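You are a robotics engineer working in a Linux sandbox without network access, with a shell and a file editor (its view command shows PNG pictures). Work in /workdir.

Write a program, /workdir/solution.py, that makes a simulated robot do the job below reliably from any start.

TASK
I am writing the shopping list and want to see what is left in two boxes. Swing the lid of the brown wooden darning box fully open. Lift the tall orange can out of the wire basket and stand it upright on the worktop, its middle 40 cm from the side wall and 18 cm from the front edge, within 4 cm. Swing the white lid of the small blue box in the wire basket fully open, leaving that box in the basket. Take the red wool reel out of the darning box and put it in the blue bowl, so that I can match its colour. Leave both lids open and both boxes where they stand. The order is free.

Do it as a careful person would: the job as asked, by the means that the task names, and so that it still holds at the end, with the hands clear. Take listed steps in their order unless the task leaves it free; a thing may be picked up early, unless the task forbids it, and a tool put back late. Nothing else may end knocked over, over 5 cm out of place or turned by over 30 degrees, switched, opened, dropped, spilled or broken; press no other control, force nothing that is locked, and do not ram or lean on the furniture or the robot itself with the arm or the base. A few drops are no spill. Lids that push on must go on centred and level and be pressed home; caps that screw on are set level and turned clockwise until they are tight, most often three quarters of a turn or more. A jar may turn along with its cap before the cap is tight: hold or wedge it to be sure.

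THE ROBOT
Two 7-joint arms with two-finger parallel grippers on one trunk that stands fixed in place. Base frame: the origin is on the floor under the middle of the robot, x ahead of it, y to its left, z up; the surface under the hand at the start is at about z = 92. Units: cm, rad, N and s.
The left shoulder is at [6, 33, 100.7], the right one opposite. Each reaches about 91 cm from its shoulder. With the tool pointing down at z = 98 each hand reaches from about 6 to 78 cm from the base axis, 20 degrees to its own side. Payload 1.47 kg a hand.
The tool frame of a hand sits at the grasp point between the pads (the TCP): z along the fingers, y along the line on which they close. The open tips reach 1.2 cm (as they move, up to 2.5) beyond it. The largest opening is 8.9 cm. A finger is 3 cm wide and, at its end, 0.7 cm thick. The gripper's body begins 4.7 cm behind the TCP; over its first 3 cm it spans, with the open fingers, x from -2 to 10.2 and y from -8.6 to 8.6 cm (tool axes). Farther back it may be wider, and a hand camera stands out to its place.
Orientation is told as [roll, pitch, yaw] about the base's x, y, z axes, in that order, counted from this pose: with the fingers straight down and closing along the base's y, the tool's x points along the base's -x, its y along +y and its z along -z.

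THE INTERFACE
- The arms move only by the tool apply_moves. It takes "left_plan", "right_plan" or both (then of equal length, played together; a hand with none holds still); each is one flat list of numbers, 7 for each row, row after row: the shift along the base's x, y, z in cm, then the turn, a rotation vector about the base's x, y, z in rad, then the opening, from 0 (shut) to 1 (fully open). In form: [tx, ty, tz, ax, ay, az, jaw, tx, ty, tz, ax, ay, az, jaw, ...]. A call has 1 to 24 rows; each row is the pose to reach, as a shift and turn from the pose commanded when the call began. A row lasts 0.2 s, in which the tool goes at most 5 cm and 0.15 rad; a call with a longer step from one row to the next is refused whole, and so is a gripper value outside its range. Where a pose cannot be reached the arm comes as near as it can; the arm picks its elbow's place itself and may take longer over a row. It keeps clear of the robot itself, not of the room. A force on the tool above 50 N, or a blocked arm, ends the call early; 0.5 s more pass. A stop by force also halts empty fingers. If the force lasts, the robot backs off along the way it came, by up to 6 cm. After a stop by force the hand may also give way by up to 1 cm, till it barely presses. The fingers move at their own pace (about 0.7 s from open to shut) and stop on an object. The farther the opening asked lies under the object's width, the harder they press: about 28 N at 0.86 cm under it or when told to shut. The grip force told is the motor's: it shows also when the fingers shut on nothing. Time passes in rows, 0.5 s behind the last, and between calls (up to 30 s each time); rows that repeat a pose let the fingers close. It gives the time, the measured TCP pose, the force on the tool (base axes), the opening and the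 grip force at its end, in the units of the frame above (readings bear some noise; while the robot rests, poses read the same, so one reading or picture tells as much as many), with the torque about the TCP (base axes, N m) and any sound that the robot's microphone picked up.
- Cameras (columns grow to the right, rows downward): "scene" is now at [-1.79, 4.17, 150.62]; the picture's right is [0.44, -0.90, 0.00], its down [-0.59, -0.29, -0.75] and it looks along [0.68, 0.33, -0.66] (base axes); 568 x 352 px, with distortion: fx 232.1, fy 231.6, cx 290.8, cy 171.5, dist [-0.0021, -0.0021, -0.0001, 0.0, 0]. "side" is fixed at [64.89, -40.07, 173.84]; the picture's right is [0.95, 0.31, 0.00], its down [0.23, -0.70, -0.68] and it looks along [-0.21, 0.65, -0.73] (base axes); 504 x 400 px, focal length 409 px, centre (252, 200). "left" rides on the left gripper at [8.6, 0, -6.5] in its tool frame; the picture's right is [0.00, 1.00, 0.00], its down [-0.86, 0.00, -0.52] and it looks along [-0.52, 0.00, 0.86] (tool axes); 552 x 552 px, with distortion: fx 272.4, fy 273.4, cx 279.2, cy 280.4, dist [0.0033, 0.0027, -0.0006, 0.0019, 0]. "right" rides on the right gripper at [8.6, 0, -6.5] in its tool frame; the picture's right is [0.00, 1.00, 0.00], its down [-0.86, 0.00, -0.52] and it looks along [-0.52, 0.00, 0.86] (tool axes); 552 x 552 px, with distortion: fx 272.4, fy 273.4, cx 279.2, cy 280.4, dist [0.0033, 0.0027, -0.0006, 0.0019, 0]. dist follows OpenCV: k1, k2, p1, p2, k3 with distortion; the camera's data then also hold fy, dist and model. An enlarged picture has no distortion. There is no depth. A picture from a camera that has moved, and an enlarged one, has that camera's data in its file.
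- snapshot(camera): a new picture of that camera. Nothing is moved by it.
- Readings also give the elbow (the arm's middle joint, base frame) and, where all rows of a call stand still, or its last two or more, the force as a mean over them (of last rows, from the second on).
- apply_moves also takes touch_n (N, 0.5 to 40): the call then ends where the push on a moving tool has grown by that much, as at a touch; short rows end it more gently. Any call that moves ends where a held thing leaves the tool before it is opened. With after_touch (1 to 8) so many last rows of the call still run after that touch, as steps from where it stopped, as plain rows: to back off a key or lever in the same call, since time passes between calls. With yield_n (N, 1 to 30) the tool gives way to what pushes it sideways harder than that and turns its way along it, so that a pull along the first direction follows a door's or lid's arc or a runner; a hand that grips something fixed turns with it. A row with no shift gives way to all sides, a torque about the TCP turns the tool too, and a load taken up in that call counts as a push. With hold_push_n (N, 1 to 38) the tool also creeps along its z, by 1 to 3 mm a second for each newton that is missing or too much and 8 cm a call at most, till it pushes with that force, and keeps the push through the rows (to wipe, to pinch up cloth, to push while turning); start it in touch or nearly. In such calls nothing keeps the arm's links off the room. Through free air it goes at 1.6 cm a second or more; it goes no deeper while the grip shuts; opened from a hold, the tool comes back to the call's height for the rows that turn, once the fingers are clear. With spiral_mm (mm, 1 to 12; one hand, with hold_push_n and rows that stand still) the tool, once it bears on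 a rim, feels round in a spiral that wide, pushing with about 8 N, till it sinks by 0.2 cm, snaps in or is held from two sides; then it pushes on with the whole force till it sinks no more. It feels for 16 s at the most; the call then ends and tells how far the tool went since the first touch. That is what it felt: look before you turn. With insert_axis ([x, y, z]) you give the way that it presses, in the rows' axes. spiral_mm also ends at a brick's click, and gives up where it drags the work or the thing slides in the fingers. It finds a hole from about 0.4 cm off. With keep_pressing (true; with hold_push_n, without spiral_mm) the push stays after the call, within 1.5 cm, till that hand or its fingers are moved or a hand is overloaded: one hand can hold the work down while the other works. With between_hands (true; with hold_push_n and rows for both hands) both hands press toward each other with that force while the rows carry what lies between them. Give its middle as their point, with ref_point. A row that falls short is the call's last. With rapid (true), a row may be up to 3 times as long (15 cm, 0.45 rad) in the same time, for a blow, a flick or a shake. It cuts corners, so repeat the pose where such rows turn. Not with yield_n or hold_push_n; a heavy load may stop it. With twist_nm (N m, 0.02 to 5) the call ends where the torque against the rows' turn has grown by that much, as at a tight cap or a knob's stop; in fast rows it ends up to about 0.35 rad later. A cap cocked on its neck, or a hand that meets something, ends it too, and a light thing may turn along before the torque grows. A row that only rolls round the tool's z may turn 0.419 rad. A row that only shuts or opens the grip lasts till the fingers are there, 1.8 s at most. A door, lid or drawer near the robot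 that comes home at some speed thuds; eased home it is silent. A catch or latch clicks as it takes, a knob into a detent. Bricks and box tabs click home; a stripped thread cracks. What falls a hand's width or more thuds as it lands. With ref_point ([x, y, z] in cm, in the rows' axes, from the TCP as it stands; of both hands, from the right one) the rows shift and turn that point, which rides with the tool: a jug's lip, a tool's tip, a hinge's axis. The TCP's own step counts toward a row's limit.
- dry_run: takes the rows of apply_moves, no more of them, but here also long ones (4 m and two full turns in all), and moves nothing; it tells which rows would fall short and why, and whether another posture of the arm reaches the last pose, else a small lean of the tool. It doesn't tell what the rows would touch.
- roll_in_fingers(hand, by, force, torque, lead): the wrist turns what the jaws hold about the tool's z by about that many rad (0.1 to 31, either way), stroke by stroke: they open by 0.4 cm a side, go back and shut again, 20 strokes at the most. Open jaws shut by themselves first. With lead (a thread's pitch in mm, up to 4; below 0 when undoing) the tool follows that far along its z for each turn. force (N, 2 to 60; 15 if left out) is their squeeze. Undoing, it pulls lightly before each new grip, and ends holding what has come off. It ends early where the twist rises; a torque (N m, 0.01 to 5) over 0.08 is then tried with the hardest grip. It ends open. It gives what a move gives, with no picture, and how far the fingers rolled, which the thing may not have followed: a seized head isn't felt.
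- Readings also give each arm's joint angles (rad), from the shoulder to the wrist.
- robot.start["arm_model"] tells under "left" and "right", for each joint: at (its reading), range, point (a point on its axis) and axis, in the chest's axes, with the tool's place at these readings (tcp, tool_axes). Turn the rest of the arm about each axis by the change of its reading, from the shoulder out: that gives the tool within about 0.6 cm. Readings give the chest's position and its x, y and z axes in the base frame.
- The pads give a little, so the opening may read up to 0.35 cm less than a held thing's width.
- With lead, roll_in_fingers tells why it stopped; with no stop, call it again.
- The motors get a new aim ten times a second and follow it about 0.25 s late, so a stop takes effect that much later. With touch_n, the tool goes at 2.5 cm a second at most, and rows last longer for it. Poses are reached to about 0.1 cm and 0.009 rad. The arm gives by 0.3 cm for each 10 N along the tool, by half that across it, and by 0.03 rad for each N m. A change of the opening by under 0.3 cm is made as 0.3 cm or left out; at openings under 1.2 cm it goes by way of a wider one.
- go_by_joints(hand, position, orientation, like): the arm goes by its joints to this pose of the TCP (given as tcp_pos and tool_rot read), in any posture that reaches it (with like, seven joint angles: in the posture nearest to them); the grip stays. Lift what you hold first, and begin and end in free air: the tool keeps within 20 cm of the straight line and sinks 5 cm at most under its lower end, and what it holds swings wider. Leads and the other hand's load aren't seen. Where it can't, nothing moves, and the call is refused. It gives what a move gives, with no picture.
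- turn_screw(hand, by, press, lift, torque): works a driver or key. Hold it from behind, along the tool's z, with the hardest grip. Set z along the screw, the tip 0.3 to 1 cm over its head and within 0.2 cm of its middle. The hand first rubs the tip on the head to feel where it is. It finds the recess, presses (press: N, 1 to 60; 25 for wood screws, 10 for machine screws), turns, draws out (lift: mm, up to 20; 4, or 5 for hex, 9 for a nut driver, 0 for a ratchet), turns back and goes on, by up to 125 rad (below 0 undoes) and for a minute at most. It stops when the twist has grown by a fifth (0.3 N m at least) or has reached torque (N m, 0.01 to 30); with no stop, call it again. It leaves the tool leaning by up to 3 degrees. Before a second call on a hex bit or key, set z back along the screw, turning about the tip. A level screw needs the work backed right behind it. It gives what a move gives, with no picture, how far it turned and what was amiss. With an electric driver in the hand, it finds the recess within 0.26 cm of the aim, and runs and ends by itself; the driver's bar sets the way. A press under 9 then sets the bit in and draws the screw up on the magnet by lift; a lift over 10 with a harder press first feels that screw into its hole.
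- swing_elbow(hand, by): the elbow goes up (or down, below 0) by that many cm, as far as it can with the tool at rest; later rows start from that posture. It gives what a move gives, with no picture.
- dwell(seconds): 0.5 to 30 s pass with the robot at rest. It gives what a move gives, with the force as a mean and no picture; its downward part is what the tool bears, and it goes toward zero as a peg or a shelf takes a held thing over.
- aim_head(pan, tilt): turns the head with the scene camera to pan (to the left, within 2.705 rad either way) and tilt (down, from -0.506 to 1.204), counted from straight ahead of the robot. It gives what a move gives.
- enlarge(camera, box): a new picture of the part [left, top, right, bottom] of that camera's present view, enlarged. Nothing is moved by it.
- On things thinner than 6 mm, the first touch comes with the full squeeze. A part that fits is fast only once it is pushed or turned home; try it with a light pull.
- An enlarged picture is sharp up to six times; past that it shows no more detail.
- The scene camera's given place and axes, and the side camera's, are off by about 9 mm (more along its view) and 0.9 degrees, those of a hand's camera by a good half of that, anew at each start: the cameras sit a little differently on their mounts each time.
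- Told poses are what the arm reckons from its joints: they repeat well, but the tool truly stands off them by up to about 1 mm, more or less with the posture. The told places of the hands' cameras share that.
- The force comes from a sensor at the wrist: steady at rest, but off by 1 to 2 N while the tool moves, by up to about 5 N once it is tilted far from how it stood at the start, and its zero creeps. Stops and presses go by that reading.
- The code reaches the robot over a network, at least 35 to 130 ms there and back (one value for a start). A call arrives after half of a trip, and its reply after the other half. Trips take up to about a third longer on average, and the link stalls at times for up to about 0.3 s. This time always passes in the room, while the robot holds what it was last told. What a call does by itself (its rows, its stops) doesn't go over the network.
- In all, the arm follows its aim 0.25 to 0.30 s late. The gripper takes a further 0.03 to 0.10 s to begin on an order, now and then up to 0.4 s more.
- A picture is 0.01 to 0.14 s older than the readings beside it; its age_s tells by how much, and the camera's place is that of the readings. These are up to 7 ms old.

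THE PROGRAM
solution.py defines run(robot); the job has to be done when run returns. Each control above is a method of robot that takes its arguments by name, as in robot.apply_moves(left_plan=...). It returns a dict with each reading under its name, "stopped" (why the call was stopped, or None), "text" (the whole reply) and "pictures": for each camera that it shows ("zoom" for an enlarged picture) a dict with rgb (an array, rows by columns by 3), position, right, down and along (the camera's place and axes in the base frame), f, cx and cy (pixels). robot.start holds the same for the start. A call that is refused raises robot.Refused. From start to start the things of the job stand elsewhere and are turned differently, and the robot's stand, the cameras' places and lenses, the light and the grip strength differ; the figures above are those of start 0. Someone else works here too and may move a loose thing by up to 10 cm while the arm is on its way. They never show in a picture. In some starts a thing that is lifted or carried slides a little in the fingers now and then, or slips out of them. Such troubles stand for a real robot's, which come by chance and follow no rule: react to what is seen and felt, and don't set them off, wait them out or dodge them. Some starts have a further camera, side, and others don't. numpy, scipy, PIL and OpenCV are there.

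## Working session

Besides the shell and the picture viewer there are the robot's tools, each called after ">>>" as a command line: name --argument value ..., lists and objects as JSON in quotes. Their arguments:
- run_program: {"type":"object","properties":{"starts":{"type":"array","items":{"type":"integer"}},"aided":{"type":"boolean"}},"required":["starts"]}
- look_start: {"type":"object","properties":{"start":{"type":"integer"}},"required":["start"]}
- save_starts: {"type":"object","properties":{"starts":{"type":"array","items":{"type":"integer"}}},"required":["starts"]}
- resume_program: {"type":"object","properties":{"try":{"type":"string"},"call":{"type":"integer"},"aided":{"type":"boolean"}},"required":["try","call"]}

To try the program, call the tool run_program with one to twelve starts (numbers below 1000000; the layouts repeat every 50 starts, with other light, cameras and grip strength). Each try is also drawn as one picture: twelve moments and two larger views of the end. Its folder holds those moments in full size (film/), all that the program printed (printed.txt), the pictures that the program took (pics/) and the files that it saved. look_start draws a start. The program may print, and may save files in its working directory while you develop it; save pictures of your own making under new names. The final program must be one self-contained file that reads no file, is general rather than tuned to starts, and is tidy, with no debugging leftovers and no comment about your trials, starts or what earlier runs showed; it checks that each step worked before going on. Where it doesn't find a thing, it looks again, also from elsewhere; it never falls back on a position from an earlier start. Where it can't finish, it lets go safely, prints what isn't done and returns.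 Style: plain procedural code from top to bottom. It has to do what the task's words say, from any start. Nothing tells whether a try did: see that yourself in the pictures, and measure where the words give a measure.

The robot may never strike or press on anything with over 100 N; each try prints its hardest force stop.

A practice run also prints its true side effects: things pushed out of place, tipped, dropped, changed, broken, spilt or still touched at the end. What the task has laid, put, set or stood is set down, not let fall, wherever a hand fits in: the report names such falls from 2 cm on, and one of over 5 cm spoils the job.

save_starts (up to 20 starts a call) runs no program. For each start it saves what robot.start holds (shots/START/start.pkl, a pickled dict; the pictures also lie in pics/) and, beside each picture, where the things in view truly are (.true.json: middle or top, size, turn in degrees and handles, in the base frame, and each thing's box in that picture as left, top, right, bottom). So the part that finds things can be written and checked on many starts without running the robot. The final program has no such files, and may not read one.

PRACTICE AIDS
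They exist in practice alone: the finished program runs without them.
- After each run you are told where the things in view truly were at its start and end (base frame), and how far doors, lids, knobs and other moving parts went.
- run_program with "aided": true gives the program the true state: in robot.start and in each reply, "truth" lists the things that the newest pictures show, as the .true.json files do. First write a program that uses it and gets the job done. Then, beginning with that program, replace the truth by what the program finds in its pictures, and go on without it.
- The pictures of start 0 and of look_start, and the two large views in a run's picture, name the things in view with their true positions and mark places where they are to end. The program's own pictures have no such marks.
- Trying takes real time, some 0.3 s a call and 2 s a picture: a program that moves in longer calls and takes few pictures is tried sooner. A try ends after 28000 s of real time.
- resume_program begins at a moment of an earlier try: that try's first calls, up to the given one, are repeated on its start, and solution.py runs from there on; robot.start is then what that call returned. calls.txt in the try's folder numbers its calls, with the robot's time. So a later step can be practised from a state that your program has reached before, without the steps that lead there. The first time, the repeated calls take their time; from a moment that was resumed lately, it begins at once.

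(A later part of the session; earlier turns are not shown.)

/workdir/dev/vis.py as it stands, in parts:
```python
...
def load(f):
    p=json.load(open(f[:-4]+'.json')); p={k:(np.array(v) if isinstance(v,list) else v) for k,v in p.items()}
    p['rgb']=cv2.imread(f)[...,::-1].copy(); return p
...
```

View /workdir/dev/m.png

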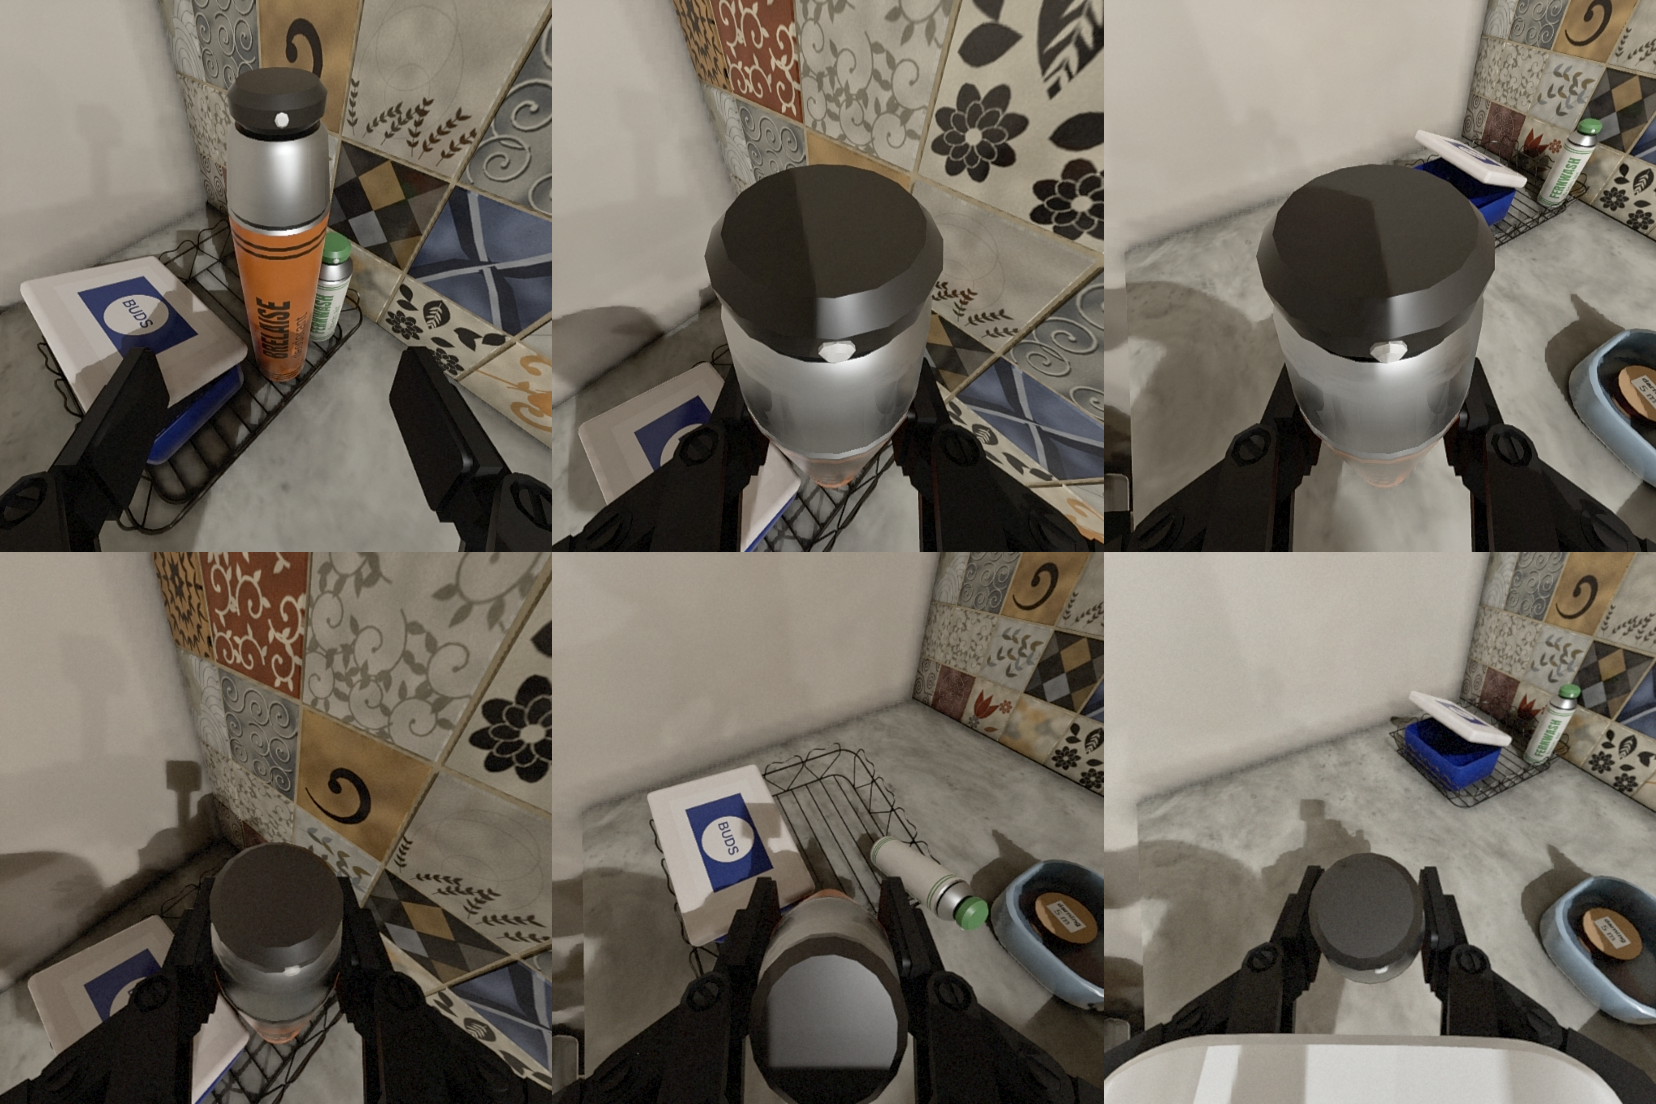

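```bash
cd /workdir; ls; ls dev; ls runs; cat dev/base.py; cat dev/aided2.py
```

```text
dev
pics
runs
shots
solution.py
start0
aided1.py
aided2.py
base.py
cal.pkl
cal1.py
cal2.pkl
cal2.py
chk1.py
clear.py
clear2.py
fing.py
fing2.py
grip.py
kin.py
lay.pkl
lay.py
logs.py
m.png
mont.py
ortho.py
seg.npy
seg2.npy
seq.py
seq2.py
showlog.py
summ.py
t1.py
t2.py
t3.py
tpl.py
vis.py
004_start2
005_start0
006_start0
007_start0
008_start0
009_start0
010_start19
010_start20
010_start26
010_start30
010_start46
010_start7
011_start19
011_start20
011_start30
011_start7
012_start0
013_start20
014_start1
014_start13
014_start19
014_start30
014_start4
014_start46
014_start8
014_start9
015_start10
015_start11
015_start12
015_start13
015_start14
015_start3
015_start30
015_start4
015_start46
015_start5
015_start7
015_start9
import numpy as np, cv2, pickle, json
from scipy.spatial.transform import Rotation as Rot
np.set_printoptions(precision=2, suppress=True, linewidth=150)
R0 = np.diag([-1.0, 1.0, -1.0])
S = {}
def rot_of(rpy): return Rot.from_euler('xyz', rpy).as_matrix() @ R0
def rpy_of(R): return Rot.from_matrix(R @ R0).as_euler('xyz')
def note(r):
    S.update({k: v for k, v in r.items() if k not in ('pictures',)})
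    return r
def pose(h): return np.array(S[h + '_tcp_pos'], float), rot_of(S[h + '_tool_rot'])
def aim(z, x):
    z = np.array(z, float); z /= np.linalg.norm(z)
    x = np.array(x, float); x = x - z * (x @ z); x /= np.linalg.norm(x)
    return np.column_stack([x, np.cross(z, x), z])
def rows_to(h, pts, jaw, step=4.0, turn=0.13):
    p0, Ra = pose(h); rows = []; p, R = p0, Ra
    for q, Q in pts:
        q = np.array(q, float)
        rv = Rot.from_matrix(Q @ R.T).as_rotvec()
        n = max(1, int(np.ceil(max(np.linalg.norm(q - p) / step, np.linalg.norm(rv) / turn))))
        for i in range(1, n + 1):
            rows.append((p + (q - p) * i / n, Rot.from_rotvec(rv * i / n).as_matrix() @ R))
        p, R = q, Q
    return rows
def move(robot, h, pts, jaw, step=4.0, turn=0.13, **kw):
    rows = rows_to(h, pts, jaw, step, turn)
    for i in range(0, len(rows), 24):
        p0, Ra = pose(h)
        plan = []
        for p, R in rows[i:i + 24]:
            plan += list(p - p0) + list(Rot.from_matrix(R @ Ra.T).as_rotvec()) + [jaw]
        r = note(getattr(robot, 'apply_moves')(**{h + '_plan': [float(v) for v in plan]}, **kw))
        if r['stopped']:
            if 'as much as was asked' not in r['stopped']: print('STOP', r['stopped'][:110])
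            break
    return r
def truth(r): return {t['name']: t for t in r['truth']} if isinstance(r['truth'], list) else {t['name']: t for t in r['truth']['things']}
UP = np.array([0, 0, 1.0])
def tip_reach(w):
    y = w / 2 - 0.89
    return np.sqrt(5.5 ** 2 - y ** 2) - 3.0
def joints_to(robot, h, p, R, like):
    r = note(robot.go_by_joints(hand=h, position=[float(v) for v in p], orientation=[float(v) for v in rpy_of(R)], like=[float(v) for v in like]))
    print('joints', h, np.array(p), S[h + '_joint angles'], S[h + '_elbow'], r['stopped'])
    return r
def fork_pose(hinge, back, th, phi, r, n, w):
    side = np.cross(UP, back)
    R = aim(np.cos(phi) * back - np.sin(phi) * UP, -side)
    d = -np.cos(th) * back + np.sin(th) * UP
    nn = np.sin(th) * back + np.cos(th) * UP
    tip = hinge + r * d + n * nn
    return tip - R[:, 2] * tip_reach(w) - R[:, 1] * w / 2, R
def say(tag, r, *names):
    T = truth(r)
    print(tag, r['time_s'], r['stopped'], r['left_tcp_pos'], 'F', r['left_ft_force'], 'q', r['left_joint angles'], [(n, T[n].get('now'), T[n].get('centre')) for n in names if n in T])
rad = np.radians
X = np.array([1.0, 0, 0])
def hd(a): return np.array([np.cos(a), np.sin(a), 0])
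def pitched(yaw, p): return aim(hd(yaw) * np.cos(p) - UP * np.sin(p), UP * np.cos(p) + hd(yaw) * np.sin(p))
def az(p): return np.arctan2(p[1] - 33, p[0] - 6)
LOG = []; TR = {}
def look(robot, tag, zoom=None):
    r = robot.snapshot(camera='left'); pic = r['pictures']['left']
    LOG.append((tag, pic, r['truth'], dict(S, truth=None, text=None)))
    if zoom is not None:
        c, size = zoom
        d = np.array([pic['right'], pic['down'], pic['along']]) @ (c - pic['position']); u, v = pic['cx'] + pic['f'] * d[0] / d[2], pic['cy'] + pic['f'] * d[1] / d[2]
        h = min(270, pic['f'] * size / d[2]); u, v = np.clip([u, v], h, 551 - h)
        z = robot.enlarge(camera='left', box=[int(u - h), int(v - h), int(u + h), int(v + h)])
        LOG.append((tag + '_z', z['pictures']['zoom'], z['truth'], dict(S, truth=None, text=None)))
    for t in r['truth']:
        o = TR.get(t['name'], {})
        if 'centre' in o and 'centre' in t and 'reel' not in t['name'] and 'lid' not in t['name'] and 'button' not in t['name'] and not ('can' in tag and 'can' in t['name'] and tag not in ('can', 'can2')) and np.linalg.norm(np.subtract(o['centre'], t['centre'])) > 1: print('MOVED', tag, t['name'], o['centre'], t['centre'])
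        if 'top' not in t or 'work' in t['name']: TR[t['name']] = t
    TR['reels'] = [t for t in r['truth'] if 'reel' in t['name']]
    pickle.dump(LOG, open('log.pkl', 'wb'))
def at(n, k='centre'): return np.array(TR[n][k]) * [1, 1, 0]
def go(robot, tag, pts, jaw, **kw):
    r = move(robot, 'left', pts, jaw, **kw)
    err = np.linalg.norm(pose('left')[0] - pts[-1][0]); watch(tag, r)
    if VERB or ((r['stopped'] or err > 0.5) and 'set' not in tag): print(tag, r['time_s'], 'err %.2f' % err, 'F', r['left_ft_force'], 'w', r['left_opening'], r['left_grasp_force'], r.get('sound', ''))
    return r
VERB = False
def chain(model, q):
    R, t, P, A = np.eye(3), np.array(S['chest position'], float), [], []
    for p, a, q0, qi in zip(np.array(model['point']), np.array(model['axis']), model['at'], q):
        P.append(R @ p + t); A.append(R @ a)
        Q = Rot.from_rotvec(a * (qi - q0)).as_matrix(); t = t + R @ (p - Q @ p); R = R @ Q
    return R @ model['tcp'] + t, R @ np.array(model['tool_axes']).T, np.array(P), np.array(A)
def posture(model, p, R):
    q = np.array([-az(p - 25 * R[:, 2]), -0.2, 0, 1.9, 0, 1.0, 0]); lim = np.array(model['range'])
    for i in range(80):
        t, Q, P, A = chain(model, q)
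        e = np.r_[(p - t) / 30, Rot.from_matrix(R @ Q.T).as_rotvec()]
        if np.linalg.norm(e) < 2e-3: return q
        J = np.vstack([np.cross(A, t - P).T / 30, A.T]); J[:, 2] = 0
        d = J.T @ np.linalg.solve(J @ J.T + 2e-3 * np.eye(6), e)
        q = np.clip(q + d * min(1, 0.3 / np.abs(d).max()), lim[:, 0] + 0.03, lim[:, 1] - 0.03)
    return None
def travel(robot, tag, p, R):
    m = S['arm_model']['left']; q = posture(m, p, R)
    if q is None: print('no posture', tag); return go(robot, tag, [(p, R)], S['left_opening'] / 8.9)
    q0 = np.array(S['left_joint angles']); p0 = pose('left')[0]
    path = np.array([chain(m, q0 + (q - q0) * f)[0] - (p0 + (p - p0) * f) for f in np.linspace(0, 1, 9)])
    try:
        r = note(robot.go_by_joints(hand='left', position=list(p), orientation=list(rpy_of(R)), like=list(q)))
        if VERB or r['stopped']: print('travel', tag, r['time_s'], r['stopped'], q, np.array(r['left_joint angles']) - q, 'dev', path.min(0), path.max(0))
    except robot.Refused as e:
        print('REFUSED', tag, e, q0, q, path.min(0), path.max(0)); go(robot, tag, [(p, R)], S['left_opening'] / 8.9)

HELD = {}
def watch(tag, r):
    if not HELD: return
    p, R = pose('left'); c = [t for t in r['truth'] if t['name'] == HELD['name']]
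    if not c: return
    t = min(c, key=lambda t: np.linalg.norm(t['centre'] - p)); o = (t['centre'] - p) @ R
    if 'o' in HELD and np.linalg.norm(o - HELD['o']) > 0.25: print('SLID', tag, HELD['name'][-4:], HELD['o'], o, t['tilt'], t['centre'], r['left_opening'], r['stopped'])
    if 'o' not in HELD or np.linalg.norm(o - HELD['o']) > 0.25: HELD['o'] = o
def swing(robot, tag, H, L, t0, t1):
    w = 4.2; jaw = w / 8.9; m = S['arm_model']['left']
    for ph in rad([50, 43, 36, 30]):
        if posture(m, *fork_pose(H + [1.5, 0, 1.5], X, rad(t1), ph, L - 1.6, -0.2, w)) is not None: break
    p, R = fork_pose(H, X, rad(t0), ph, L + 1.3, -1.5, w)
    travel(robot, tag, p + [-1, 0, 8], R); go(robot, tag + 'pre', [(p + [-1, 0, 7], R)] * 2 + [(p, R)], jaw, step=2.5)
    inset = lambda t: np.interp(t, [10, 25], [0.65, 1.6])
    pts = [fork_pose(H, X, rad(t0), ph, L - inset(t0), -1.5, w)]
    go(robot, tag + 'in', pts, jaw, step=1.0)
    pts = [fork_pose(H, X, rad(t), ph, L - inset(t), -0.2 - max(0, np.tan(ph - rad(t))) * inset(t), w) for t in np.linspace(t0 + 3, t1, 22)]
    go(robot, tag + 'open', pts, jaw, step=1.5)
    p, R = pose('left')
    go(robot, tag + 'out', [(p - 3 * R[:, 2], R), (p - 9 * R[:, 2] + [0, 0, 1], R)], jaw, step=2.0)
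def run(robot):
    note(robot.start)
    move(robot, 'right', [((32, -25, 128), R0)], 1.0)
    DOWN = pitched(0, rad(59))
    travel(robot, 'survey', np.array([44, 42, 130.]), DOWN); look(robot, 'survey2')
    travel(robot, 'survey', np.array([44, 16, 130.]), DOWN); look(robot, 'survey')
    B = at('darning box')
    travel(robot, 'lidview', B + [-4, 0, 119], DOWN); look(robot, 'lid')
    swing(robot, 'dl', np.array(TR['darning box lid']['pivot']) + [0, 3, 0], 15.8, 0, 108)
    travel(robot, 'top', B + [-3, 0, 121], DOWN); go(robot, 'top', [(B + [-3, 0, 121], DOWN)] * 3, 1.0); look(robot, 'top', (B + 94 * UP, 13))
    B = at('darning box')
    red = min((np.array(t['centre']) for t in TR['reels']), key=lambda c: c[0] + c[1]) * [1, 1, 0]
    travel(robot, 'obl', B + [-3, 0, 107], aim((0.1, -0.1, -1), (0.3, 1, 0))); look(robot, 'obl', (B + [0, -5, 93.3], 8))
    RR = aim((-0.08, -0.067, -1), (0.64, -0.77, 0)); RV = aim((0, 0, -1), (0.64, -0.77, 0))
    RT = pitched(rad(-50), rad(65)); V = (red + [-2.5, 4, 106], RT)
    travel(robot, 'over', *V); look(robot, 'over', (red + [1.5, 1.5, 94], 9))
    red = min((np.array(t['centre']) for t in TR['reels']), key=lambda c: c[0] + c[1]) * [1, 1, 0]
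    tgt = B + [-1.8, -7.4, 0]; s = red + [0.4, 0.3, 0]
    zt = 94.1 + tip_reach(0)
    go(robot, 'shut', [(s + [0, 0, 103], RV)] * 3, 0.0)
    go(robot, 'down', [(s + [0, 0, zt + 0.3], RV)], 0.0, step=2)
    note(robot.apply_moves(left_plan=[0.] * 49, hold_push_n=4))
    d = (tgt - red) * 1.15; plan = []
    for f in list(np.linspace(0, 1, 11)[1:]) + [1, 1]: plan += [d[0] * f, d[1] * f, 0, 0, 0, 0, 0]
    r = note(robot.apply_moves(left_plan=plan, hold_push_n=4))
    p, R = pose('left')
    go(robot, 'up', [(p + [0, 0, 7], RV)], 0.0)
    go(robot, 'over2', [V] * 3, 1.0); look(robot, 'over2', (tgt + 94 * UP, 9))
    B = at('darning box')
    print('reel', min([np.round(np.array(t['centre']) - B, 1)[:2].tolist() for t in TR['reels']], key=sum), r['left_ft_force'], end=' ')
    red = min((np.array(t['centre']) for t in TR['reels']), key=lambda c: np.linalg.norm(c[:2] - tgt[:2])) * [1, 1, 0]
    w = 5.5; g = red + [0, 0, 94.1 - 1.1] - 0.4 * RR[:, 0] - RR[:, 2] * tip_reach(w)
    go(robot, 'above', [(g - RR[:, 2] * 7, RR)] * 3, w / 8.9)
    go(robot, 'down', [(g - RR[:, 2] * 2, RR)], w / 8.9, step=2)
    go(robot, 'down', [(g, RR)], w / 8.9, step=0.4, touch_n=4)
    go(robot, 'grip', [(g, RR)] * 3, 3.6 / 8.9); HELD['name'] = 'darning wool reel'; J = 3.6 / 8.9
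    go(robot, 'lift', [(g - RR[:, 2] * 3, RR)], J, step=1.5)
    go(robot, 'lift2', [(g - RR[:, 2] * 3 + [0, 0, 5], RR)], J, step=1.5); look(robot, 'lifted')
    bowl = at('wool bowl'); RB = Rot.from_euler('z', 110, degrees=True).as_matrix() @ RR
    go(robot, 'carry1', [(B + [-1.5, 8, 102.8], RR)], J, step=3)
    go(robot, 'carry2', [(B + [-2, 21, 102.8], RR)], J, step=3)
    go(robot, 'carry3', [(bowl + [-8, 2, 103], RB)], J, step=3); look(robot, 'bowl')
    bowl = at('wool bowl') + [0, 0.5, 0]
    go(robot, 'bowl', [(bowl + [0, 0, 101], RB)], J, step=2); look(robot, 'bowl2')
    bowl = at('wool bowl') + [0, 0.5, 0]
    go(robot, 'bowl2', [(bowl + [0, 0, 100.5], RB), (bowl + [0, 0, g[2] + 1.2], RB)], J, step=2)
    go(robot, 'set', [(bowl + [0, 0, g[2] - 0.4], RB)], J, step=0.25, touch_n=2.5); HELD.clear()
    p, R = pose('left'); print('set %.2f' % (p[2] - g[2]), S['left_opening'], end=' ')
    go(robot, 'rel', [(p, R)] * 2, 5.8 / 8.9)
    go(robot, 'up', [(p + [0, 0, 6], R)], 5.8 / 8.9, step=2)
    go(robot, 'chk', [(bowl + [-3, 3, 106], RB)], 5.8 / 8.9)
    yaw = rad(45); RC = pitched(yaw, rad(20)); can = at('deodorant can'); p = can + [0, 0, 106.7] - 0.5 * hd(yaw)
    go(robot, 'u', [(bowl + [-4, 3, 112], pitched(rad(45), rad(65)))], 1.0); look(robot, 'placed')
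    travel(robot, 'canview', p - hd(yaw) * 14 + [0, 0, 8], pitched(yaw, rad(30))); look(robot, 'can')
    can = at('deodorant can'); p = can + [0, 0, 106.7] - 0.5 * hd(yaw)
    go(robot, 'canpre', [(p - hd(yaw) * 7, RC)], 1.0); look(robot, 'can2')
    can = at('deodorant can'); p = can + [0, 0, 106.2] - 0.2 * hd(yaw)
    go(robot, 'canin', [(p, RC)], 0.85, step=1.5)
    go(robot, 'cangrip', [(p, RC)] * 3, 0.0); HELD['name'] = 'deodorant can'
    go(robot, 'canlift', [(p + [0, 0, 3], RC)], 0.0, step=1.5)
    go(robot, 'canlift2', [(p + [0, 0, 7], RC)], 0.0, step=1.5); look(robot, 'canheld')
    G = at('corner worktop', 'top') + [-5, 10, 0]; RG = pitched(rad(58), rad(20)); q = G + [0, 0, 105.8] - 0.2 * hd(rad(58))
    go(robot, 'cancarry1', [(p + [0, -10, 7], RC)], 0.0, step=2.5)
    go(robot, 'cancarry2', [(p + [-6, -11, 3], RC)], 0.0, step=2.5)
    go(robot, 'cancarry3', [(B + [12, 33, 109.3], RC)], 0.0, step=2.5)
    go(robot, 'cancarry4', [(B + [G[0] - B[0] + 2, 33, 109.3], RG)], 0.0, step=2.5)
    go(robot, 'cancarry5', [(q + [0, 0, 3], RG)], 0.0, step=2.5); look(robot, 'canover')
    go(robot, 'canset', [(q - [0, 0, 1], RG)], 0.0, step=0.3, touch_n=3); HELD.clear()
    p, R = pose('left'); print('canset %.2f' % (p[2] - q[2]), S['left_opening'])
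    go(robot, 'rel', [(p, R)] * 3, 0.85)
    go(robot, 'back', [(p - R[:, 2] * 8, R)], 0.85, step=2)
    go(robot, 'chk', [(p - R[:, 2] * 14 + [0, 0, 4], R)], 1.0); look(robot, 'canplaced')
    C = np.array(TR['cotton bud box lid']['pivot'])
    go(robot, 'u', [(G + [0, 0, 123] - hd(rad(58)) * 10, pitched(rad(58), rad(45)))], 1.0); RD = pitched(0, rad(50))
    travel(robot, 'cview', C + [-14, -4, 25], RD); travel(robot, 'cview2', C + [-11, -2, 16], RD); look(robot, 'cotton')
    C = np.array(TR['cotton bud box lid']['pivot'])
    swing(robot, 'cl', C, 9.4, TR['cotton bud box lid']['now'], 116)
    travel(robot, 'cend', C + [-11, -2, 18], RD); go(robot, 'cend', [(C + [-11, -2, 18], RD)] * 3, 1.0); look(robot, 'cend')
    travel(robot, 'end', np.array([44, 30, 130.]), DOWN); look(robot, 'end')
```

```bash
cd /workdir; cat dev/vis.py; cat dev/fing.py; cat dev/fing2.py; cat dev/logs.py; cat dev/showlog.py; cat dev/clear2.py
```

```text
import numpy as np, cv2, json, glob, pickle
from scipy.spatial.transform import Rotation as Rot
from scipy.optimize import least_squares
np.set_printoptions(precision=2, suppress=True, linewidth=170)
def load(f):
    p=json.load(open(f[:-4]+'.json')); p={k:(np.array(v) if isinstance(v,list) else v) for k,v in p.items()}
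    p['rgb']=cv2.imread(f)[...,::-1].copy(); return p
def corrected(pic,e):
    A=np.array([pic['right'],pic['down'],pic['along']])
    return dict(pic,eye=pic['position']+A.T@e[:3],axes=Rot.from_rotvec(e[3:]).as_matrix().T@A)
def project(v,P):
    d=(P-v['eye'])@v['axes'].T; z=np.maximum(d[...,2],0.5); x=d[...,0]/z; y=d[...,1]/z
    k1,k2,p1,p2,k3=v.get('dist',np.zeros(5)); r=np.minimum(x*x+y*y,4); g=1+k1*r+k2*r*r
    return np.stack([v['cx']+v['f']*(x*g+2*p1*x*y+p2*(r+2*x*x)),v['cy']+v.get('fy',v['f'])*(y*g+p1*(r+2*y*y)+2*p2*x*y)],-1)
def sample(im,uv,fill=np.nan):
    q=uv.reshape(-1,2).astype('f4'); n=len(q); w=min(n,4096); h=-(-n//w)
    q=np.resize(q,(h,w,2))
    o=cv2.remap(im,q,None,cv2.INTER_LINEAR,borderValue=(fill,)*4)
    return o.reshape((h*w,)+im.shape[2:])[:n].reshape(uv.shape[:-1]+im.shape[2:])
def circle(n=48):
    a=np.arange(n)*2*np.pi/n; return np.stack([np.cos(a),np.sin(a),0*a],1)
def bright(v): return np.log(cv2.GaussianBlur(v['rgb'].astype('f4').mean(2),(0,0),0.8)+6)
def disc_edges(v,c,r,reach):
    L=bright(v); C=circle(); o=np.arange(-reach,reach+1e-6,0.01)
    G=cv2.GaussianBlur(v['rgb'].astype('f4').mean(2),(0,0),0.6)
    at=lambda k:sample(G,project(v,c+C[:,None]*(r+o+k)[None,:,None]))
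    g=np.nan_to_num(at(-0.05)-at(0.05)); i=g.argmax(1)
    w=np.exp(-0.5*((o-o[i][:,None])/0.06)**2)*np.clip(g,0,None)+1e-9
    rr=r+(w*o).sum(1)/w.sum(1)
    return c+C*rr[:,None],g.max(1)
import numpy as np, cv2, pickle
from scipy.spatial.transform import Rotation as Rot
from scipy.optimize import least_squares
from scipy.ndimage import map_coordinates
np.set_printoptions(precision=3, suppress=True, linewidth=150)
R0=np.diag([-1.,1,-1])
def proj(c,P,pic):
    d=(P-c[0])@c[1].T; x=d[...,0]/d[...,2]; y=d[...,1]/d[...,2]
    k1,k2,p1,p2,k3=pic['dist']; r=x*x+y*y; g=1+k1*r+k2*r*r
    return np.stack([pic['cx']+pic['f']*(x*g+2*p1*x*y+p2*(r+2*x*x)),pic['cy']+pic['fy']*(y*g+p1*(r+2*y*y)+2*p2*x*y)],-1)
data=[]
for s in range(50):
    d=pickle.load(open(f'../shots/{s}/start.pkl','rb'))
    for h in ('left','right'):
        p=d['pictures'][h]; R=Rot.from_euler('xyz',d[h+'_tool_rot']).as_matrix()@R0
        data.append((p,(p['position']-d[h+'_tcp_pos'])@R,np.array([p['right'],p['down'],p['along']])@R))
if __name__=='__main__':
    print(np.mean([d[1] for d in data],0),np.std([d[1] for d in data],0)); print(np.mean([d[2] for d in data],0))
    print({(d[0]['f'],d[0]['cx'],d[0]['cy'],tuple(d[0]['dist'])) for d in data})
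    m=np.mean([np.log(cv2.cvtColor(d[0]['rgb'],cv2.COLOR_RGB2GRAY)+8.) for d in data],0)
    m=((m-m.min())/(m.max()-m.min())*255).astype('u1')
    cv2.imwrite('m.png',cv2.resize(m[300:],None,fx=3,fy=3))
from fing import *
CP=np.array([8.63,0,-6.43]); CA=np.array([[0,1,0],[-0.856,0,-0.517],[-0.517,0,0.856]]); CA/=np.linalg.norm(CA,axis=1)[:,None]
SEG=[]
for s in (-1,1):
    def add(a,b):
        a,b=np.array(a)*[1,s,1],np.array(b)*[1,s,1]
        SEG.append((a,b) if s<0 else (b,a))
    add((1.5,5.14,-0.1),(1.5,5.14,0.7))      # outer top edge
    add((1.45,5.06,1.1),(1.45,4.74,1.1))   # tip
    add((0.9,4.44,1.1),(-0.9,4.44,1.1))    # pad end
    add((-1.4,4.44,0.5),(-1.4,4.44,-2.2))  # pad far edge
    add((1.0,5.7,-2.2),(1.0,5.7,-0.6)) if s>0 else add((0.6,5.7,-2.2),(0.6,5.7,-0.6))
SEG=np.array(SEG)
def cam(e): return CP+CA.T@e[:3], Rot.from_rotvec(e[3:]).as_matrix().T@CA
def pts(SEG):
    t=np.linspace(0,1,8)[None,:,None]
    return SEG[:,:1]+(SEG[:,1:]-SEG[:,:1])*t
def geom(e,SEG,pic):
    uv=proj(cam(e),pts(SEG),pic); d=uv[:,-1]-uv[:,0]; d/=np.linalg.norm(d,axis=1)[:,None]
    n=np.stack([d[:,1],-d[:,0]],1)
    return uv,np.repeat(n[:,None],8,1)
def measure(G,uv,n,reach):
    o=np.arange(-reach,reach+.01,0.25)
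    def at(k): q=uv[...,None,:]+(o+k)[:,None]*n[...,None,:]; return map_coordinates(G,[q[...,1],q[...,0]],order=1,mode='nearest')
    g=at(1.0)-at(-1.0); dark=np.maximum(at(-3),at(-6))
    sc=g*(dark<50)
    i=sc.argmax(-1); w=np.exp(-0.5*((o-o[i][...,None])/1.0)**2)*np.clip(g,0,None)+1e-9
    return uv+((w*o).sum(-1)/w.sum(-1))[...,None]*n, np.clip(sc.max(-1)/25,0,1)
SIG=np.array([.3,.3,.3,.005,.005,.005])
def fit(pic,SEG):
    G=cv2.GaussianBlur(pic['rgb'].astype('f4').mean(2),(0,0),0.7)
    L=np.log(G+10)
    uv,n=geom(np.zeros(6),SEG,pic); best=None
    sh=np.mgrid[-24:25:1.5,-24:25:1.5].reshape(2,-1).T
    def at(k): q=uv+k*n+sh[:,None,None]; return map_coordinates(L,[q[...,1],q[...,0]],order=1,mode='nearest')
    sc=np.clip(at(4)-at(-4),-.5,1).sum((1,2))-0.5*at(-4).sum((1,2)); s=sh[sc.argmax()]
    e=np.r_[-s*11.5/272,0,0,0,0]
    for reach in (8,4,2,2):
        uv,n=geom(e,SEG,pic); q,w=measure(G,uv,n,reach)
        f=lambda e:np.r_[(((proj(cam(e),pts(SEG),pic)-q)*n).sum(-1)*w/0.6).ravel(),e/SIG]
        e=least_squares(f,e,loss='cauchy',f_scale=2.0,x_scale=SIG).x
    uv,n=geom(e,SEG,pic); q,w=measure(G,uv,n,3)
    return e,((q-uv)*n).sum(-1),w,n
if __name__=='__main__':
  for it in range(7):
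    out=[fit(d[0],SEG) for d in data]
    E=np.array([o[0] for o in out]); r=np.array([o[1] for o in out]); w=np.array([o[2] for o in out])
    em=E.mean(0); rm=np.nanmedian(np.where(w>0.8,r,np.nan),0)
    print(it,'mean',em,'std',E.std(0),'res',np.nanmedian(np.abs(np.where(w>0.8,r,np.nan))), np.nanmean(rm,1))
    uv,n=geom(em,SEG,data[0][0])
    for k in range(len(SEG)):
        ok=np.isfinite(rm[k]); t=np.linspace(0,1,8)
        c=np.polyfit(t[ok],rm[k][ok],1) if np.linalg.norm(SEG[k,0]-SEG[k,1])>1 else np.array([0,np.nanmean(rm[k])])
        for j in (0,1):
            c0,A=cam(em); d=A@(SEG[k,j]-c0); d[:2]+=n[k,0]*np.polyval(c,j)*d[2]/272.4
            SEG[k,j]=CP+CA.T@d
  print(np.round(SEG,2).reshape(-1,6)); np.save('seg.npy',SEG)
  print(np.round([np.mean(np.abs(o[1][o[2]>.5])<0.7) for o in out],1))
from vis import *
import fing2
SEG=np.load('/workdir/dev/seg2.npy')
def views(run):
    L=pickle.load(open(f'/workdir/runs/{run}/log.pkl','rb'))
    E=[fing2.fit(p,SEG)[0] for tag,p,T,S in L if tag in('survey','lid','top','cotton')]
    e=np.median(E,0)
    return {tag:(corrected(p,e),T,S) for tag,p,T,S in L}
def draw(v,curves,k=2,g=0.7):
    im=cv2.resize((255*(v['rgb'][...,::-1]/255.)**g).astype('u1'),None,fx=k,fy=k,interpolation=cv2.INTER_CUBIC)
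    for c in curves:
        uv=(project(v,np.array(c,float))+0.5)*k-0.5
        cv2.polylines(im,[np.round(uv*16).astype('i4')],True,(0,255,0),1,cv2.LINE_AA,4)
    return im
import pickle,sys,numpy as np,cv2
np.set_printoptions(precision=1,suppress=True,linewidth=170)
L=pickle.load(open(sys.argv[1]+'/log.pkl','rb'))
ims=[]
for tag,pic,T,S in L:
    t={x['name']:x for x in T}
    if not tag.endswith('_z'): print(tag,np.array(S['left_joint angles']),np.array(S['left_elbow']),t.get('darning box lid',{}).get('now'),t.get('darning box',{}).get('centre'),t.get('wool bowl',{}).get('centre'))
    im=(255*(pic['rgb'][...,::-1]/255.)**0.7).astype('u1'); im=cv2.resize(im,(370,370),interpolation=cv2.INTER_AREA); cv2.putText(im,tag,(3,14),0,0.5,(0,255,255)); ims.append(im)
while len(ims)%5: ims.append(ims[0]*0)
cv2.imwrite('/workdir/dev/m.png',np.vstack([np.hstack(ims[i:i+5]) for i in range(0,len(ims),5)]))
import numpy as np, itertools, time
from scipy.spatial.transform import Rotation as Rot
np.set_printoptions(precision=2, suppress=True, linewidth=150)
REELS=np.array([(-3.2,-2.8),(-3.1,2.6),(-3.3,8.4),(3.1,-8.5),(3.2,-2.7),(3.2,2.5),(3.2,8.3)])
W=5.5
TIP=np.array([(x,s*(W/2+o),-d) for s in(-1,1) for x in(-1.5,-.7,0,.7,1.5) for o,d in((0,0),(0.7,0),(1.35,1))])
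KN=np.array([(x*h,s*(W/2+o),-d) for s in(-1,1) for x in(-1,1) for o,d,h in((1.35,1,1.5),(1.35,4.2,1.5),(2.2,5,1.5),(2.5,5.3,1.2),(2.8,5.55,1),(3.1,5.8,1),(3.4,6.1,1),(3.7,6.4,1),(4.8,7.4,1))])
def run(bite,push):
    G=np.array(list(itertools.product(np.radians(np.arange(0,90,4)),np.radians([-6,-4,-2,0,2,4,6]),(-.4,0,.4))))
    R=Rot.from_euler('XZ',np.c_[G[:,1]*0+np.pi,-(G[:,0]+np.pi/2)]).as_matrix()@Rot.from_euler('x',G[:,1:2]).as_matrix()
    off=R[:,:,0]*G[:,2:]; off[:,2]+=94.1-bite
    T=np.einsum('gij,pj->gpi',R,TIP)+off[:,None]; K=np.einsum('gij,pj->gpi',R,KN)+off[:,None]
    res=[]
    for cx in np.arange(-2.4,0.1,0.2):
        for cy in np.arange(-8.6,-6,0.2):
            c=np.array([cx,cy]); O=REELS.copy(); d=O-c; n=np.linalg.norm(d,axis=1)
            if n.min()<4.78-push: continue
            O+=d/n[:,None]*np.clip(4.78-n,0,None)[:,None]
            wall=np.maximum((np.array([7,11.5])-np.abs(K[...,:2]+c)).min(-1),K[...,2]-99).min(1)
            nb=np.maximum(np.linalg.norm(T[...,None,:2]+c-O,axis=-1).min(-1)-2.39,np.where(T[...,2]>94.2,9,-9)).min(1)
            s=np.minimum(wall,nb); i=s.argmax(); res.append((s[i],cx,cy,*np.degrees(G[i,:2]),G[i,2],wall[i],nb[i],*R[i,:,1]))
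    res=np.array(res); print('bite',bite,'push',push); print(res[np.argsort(-res[:,0])[:3]])
for b in (0.7,0.85,1.2):
    for p in (0,0.4): run(b,p)
```

```bash
cd /workdir; python -c "
import numpy as np; print(np.round(np.load('dev/seg2.npy'),3).reshape(-1,6).tolist())"; python dev/showlog.py runs/015_start4 | head -30
```

```text
[[1.538, -5.138, -0.126, 1.55, -5.132, 0.674], [1.505, -5.052, 1.074, 1.506, -4.732, 1.071], [0.966, -4.405, 1.083, -0.842, -4.428, 1.105], [-1.366, -4.377, 0.504, -1.409, -4.392, -2.197], [0.681, -5.876, -2.161, 0.703, -5.856, -0.561], [1.59, 5.168, 0.611, 1.577, 5.161, -0.19], [1.537, 4.748, 1.009, 1.538, 5.068, 1.007], [-0.818, 4.458, 1.044, 0.986, 4.438, 1.019], [-1.367, 4.433, -2.247, -1.336, 4.418, 0.446], [1.045, 5.668, -0.702, 1.036, 5.686, -2.293]]
survey2 [-0.3 -0.5  0.   1.7  0.2  1.4 -0.3] [ -2.9  29.8 128.9] -0.0 None None
survey [ 0.6 -0.4  0.   1.6 -0.3  1.4  0.6] [  0.6  36.4 129.8] -0.0 [52.0, 0.1, 95.5] [66.0, 20.1, 94.0]
lid [ 0.8 -0.1  0.1  1.7 -0.4  1.2  0.9] [  7.7  31.  130.3] -0.0 [52.0, 0.1, 95.5] [66.0, 20.1, 94.0]
top [ 0.8 -0.1 -0.   1.6 -0.4  1.2  0.9] [  8.5  30.4 130.2] 104.9 [52.2, 0.1, 95.5] None
obl [ 0.7  0.1 -0.1  1.7  0.   1.2  1.9] [ 12.5  27.9 129.3] 104.9 [52.2, 0.1, 95.5] [66.0, 20.1, 94.0]
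over [ 0.7 -0.1  0.   2.   0.1  0.8 -0.2] [  8.1  31.1 130.3] 104.9 [52.2, 0.1, 95.5] None
over2 [ 0.7 -0.1  0.   2.   0.1  0.8 -0.2] [  8.1  31.  130.3] 105.0 [52.2, 0.1, 95.5] None
lifted [ 0.7  0.5  0.   1.2  0.1  1.5 -0.2] [ 19.9  22.1 124.7] 105.0 [52.2, 0.1, 95.5] None
bowl [ 0.3  0.1 -0.2  1.8  0.1  1.2  1.2] [ 14.   31.  129.3] 105.0 [52.2, 0.1, 95.5] [66.0, 20.1, 94.0]
bowl2 [ 0.4  0.4 -0.2  1.4  0.1  1.2  1.2] [ 21.6  28.3 125.6] 105.0 [52.2, 0.1, 95.5] [66.0, 20.1, 94.0]
placed [ 0.5  0.1 -0.2  1.5 -0.4  1.3  1.2] [ 14.5  29.6 129. ] 105.0 [52.2, 0.1, 95.5] [66.0, 20.1, 94.0]
can [ 0.2  0.1 -0.   1.7 -1.1  0.9  1.6] [ 14.5  31.2 129.2] 105.0 None [66.0, 20.1, 94.0]
can2 [ 0.2  0.3 -0.1  1.8 -1.5  0.8  1.9] [ 19.8  30.9 127. ] 105.0 None [66.0, 20.1, 94.0]
canheld [ 0.1  0.4 -0.1  1.5 -1.3  0.7  1.6] [ 22.9  32.3 125.2] 105.0 None [66.0, 20.1, 94.0]
canover [ 0.5 -0.4  0.2  2.4 -1.2  1.5  2.1] [  0.2  34.7 129.9] 105.0 [52.2, 0.1, 95.5] [66.0, 20.1, 94.0]
canplaced [ 0.6 -0.3  0.5  2.2 -1.   1.8  2. ] [  1.7  33.  130.1] 105.0 [52.2, 0.1, 95.5] [66.0, 20.1, 94.0]
cotton [-0.2 -0.  -0.1  1.9  0.3  0.6 -0.5] [ 10.8  34.6 130. ] 105.0 None [66.0, 20.1, 94.0]
cend [-0.2 -0.  -0.1  1.8  0.3  0.7 -0.5] [ 10.7  34.6 130. ] 105.0 None [66.0, 20.1, 94.0]
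end [ 0.1 -0.5  0.   1.8 -0.1  1.4  0.1] [ -4.7  34.1 128.4] 105.0 None [66.0, 20.1, 94.0]
```

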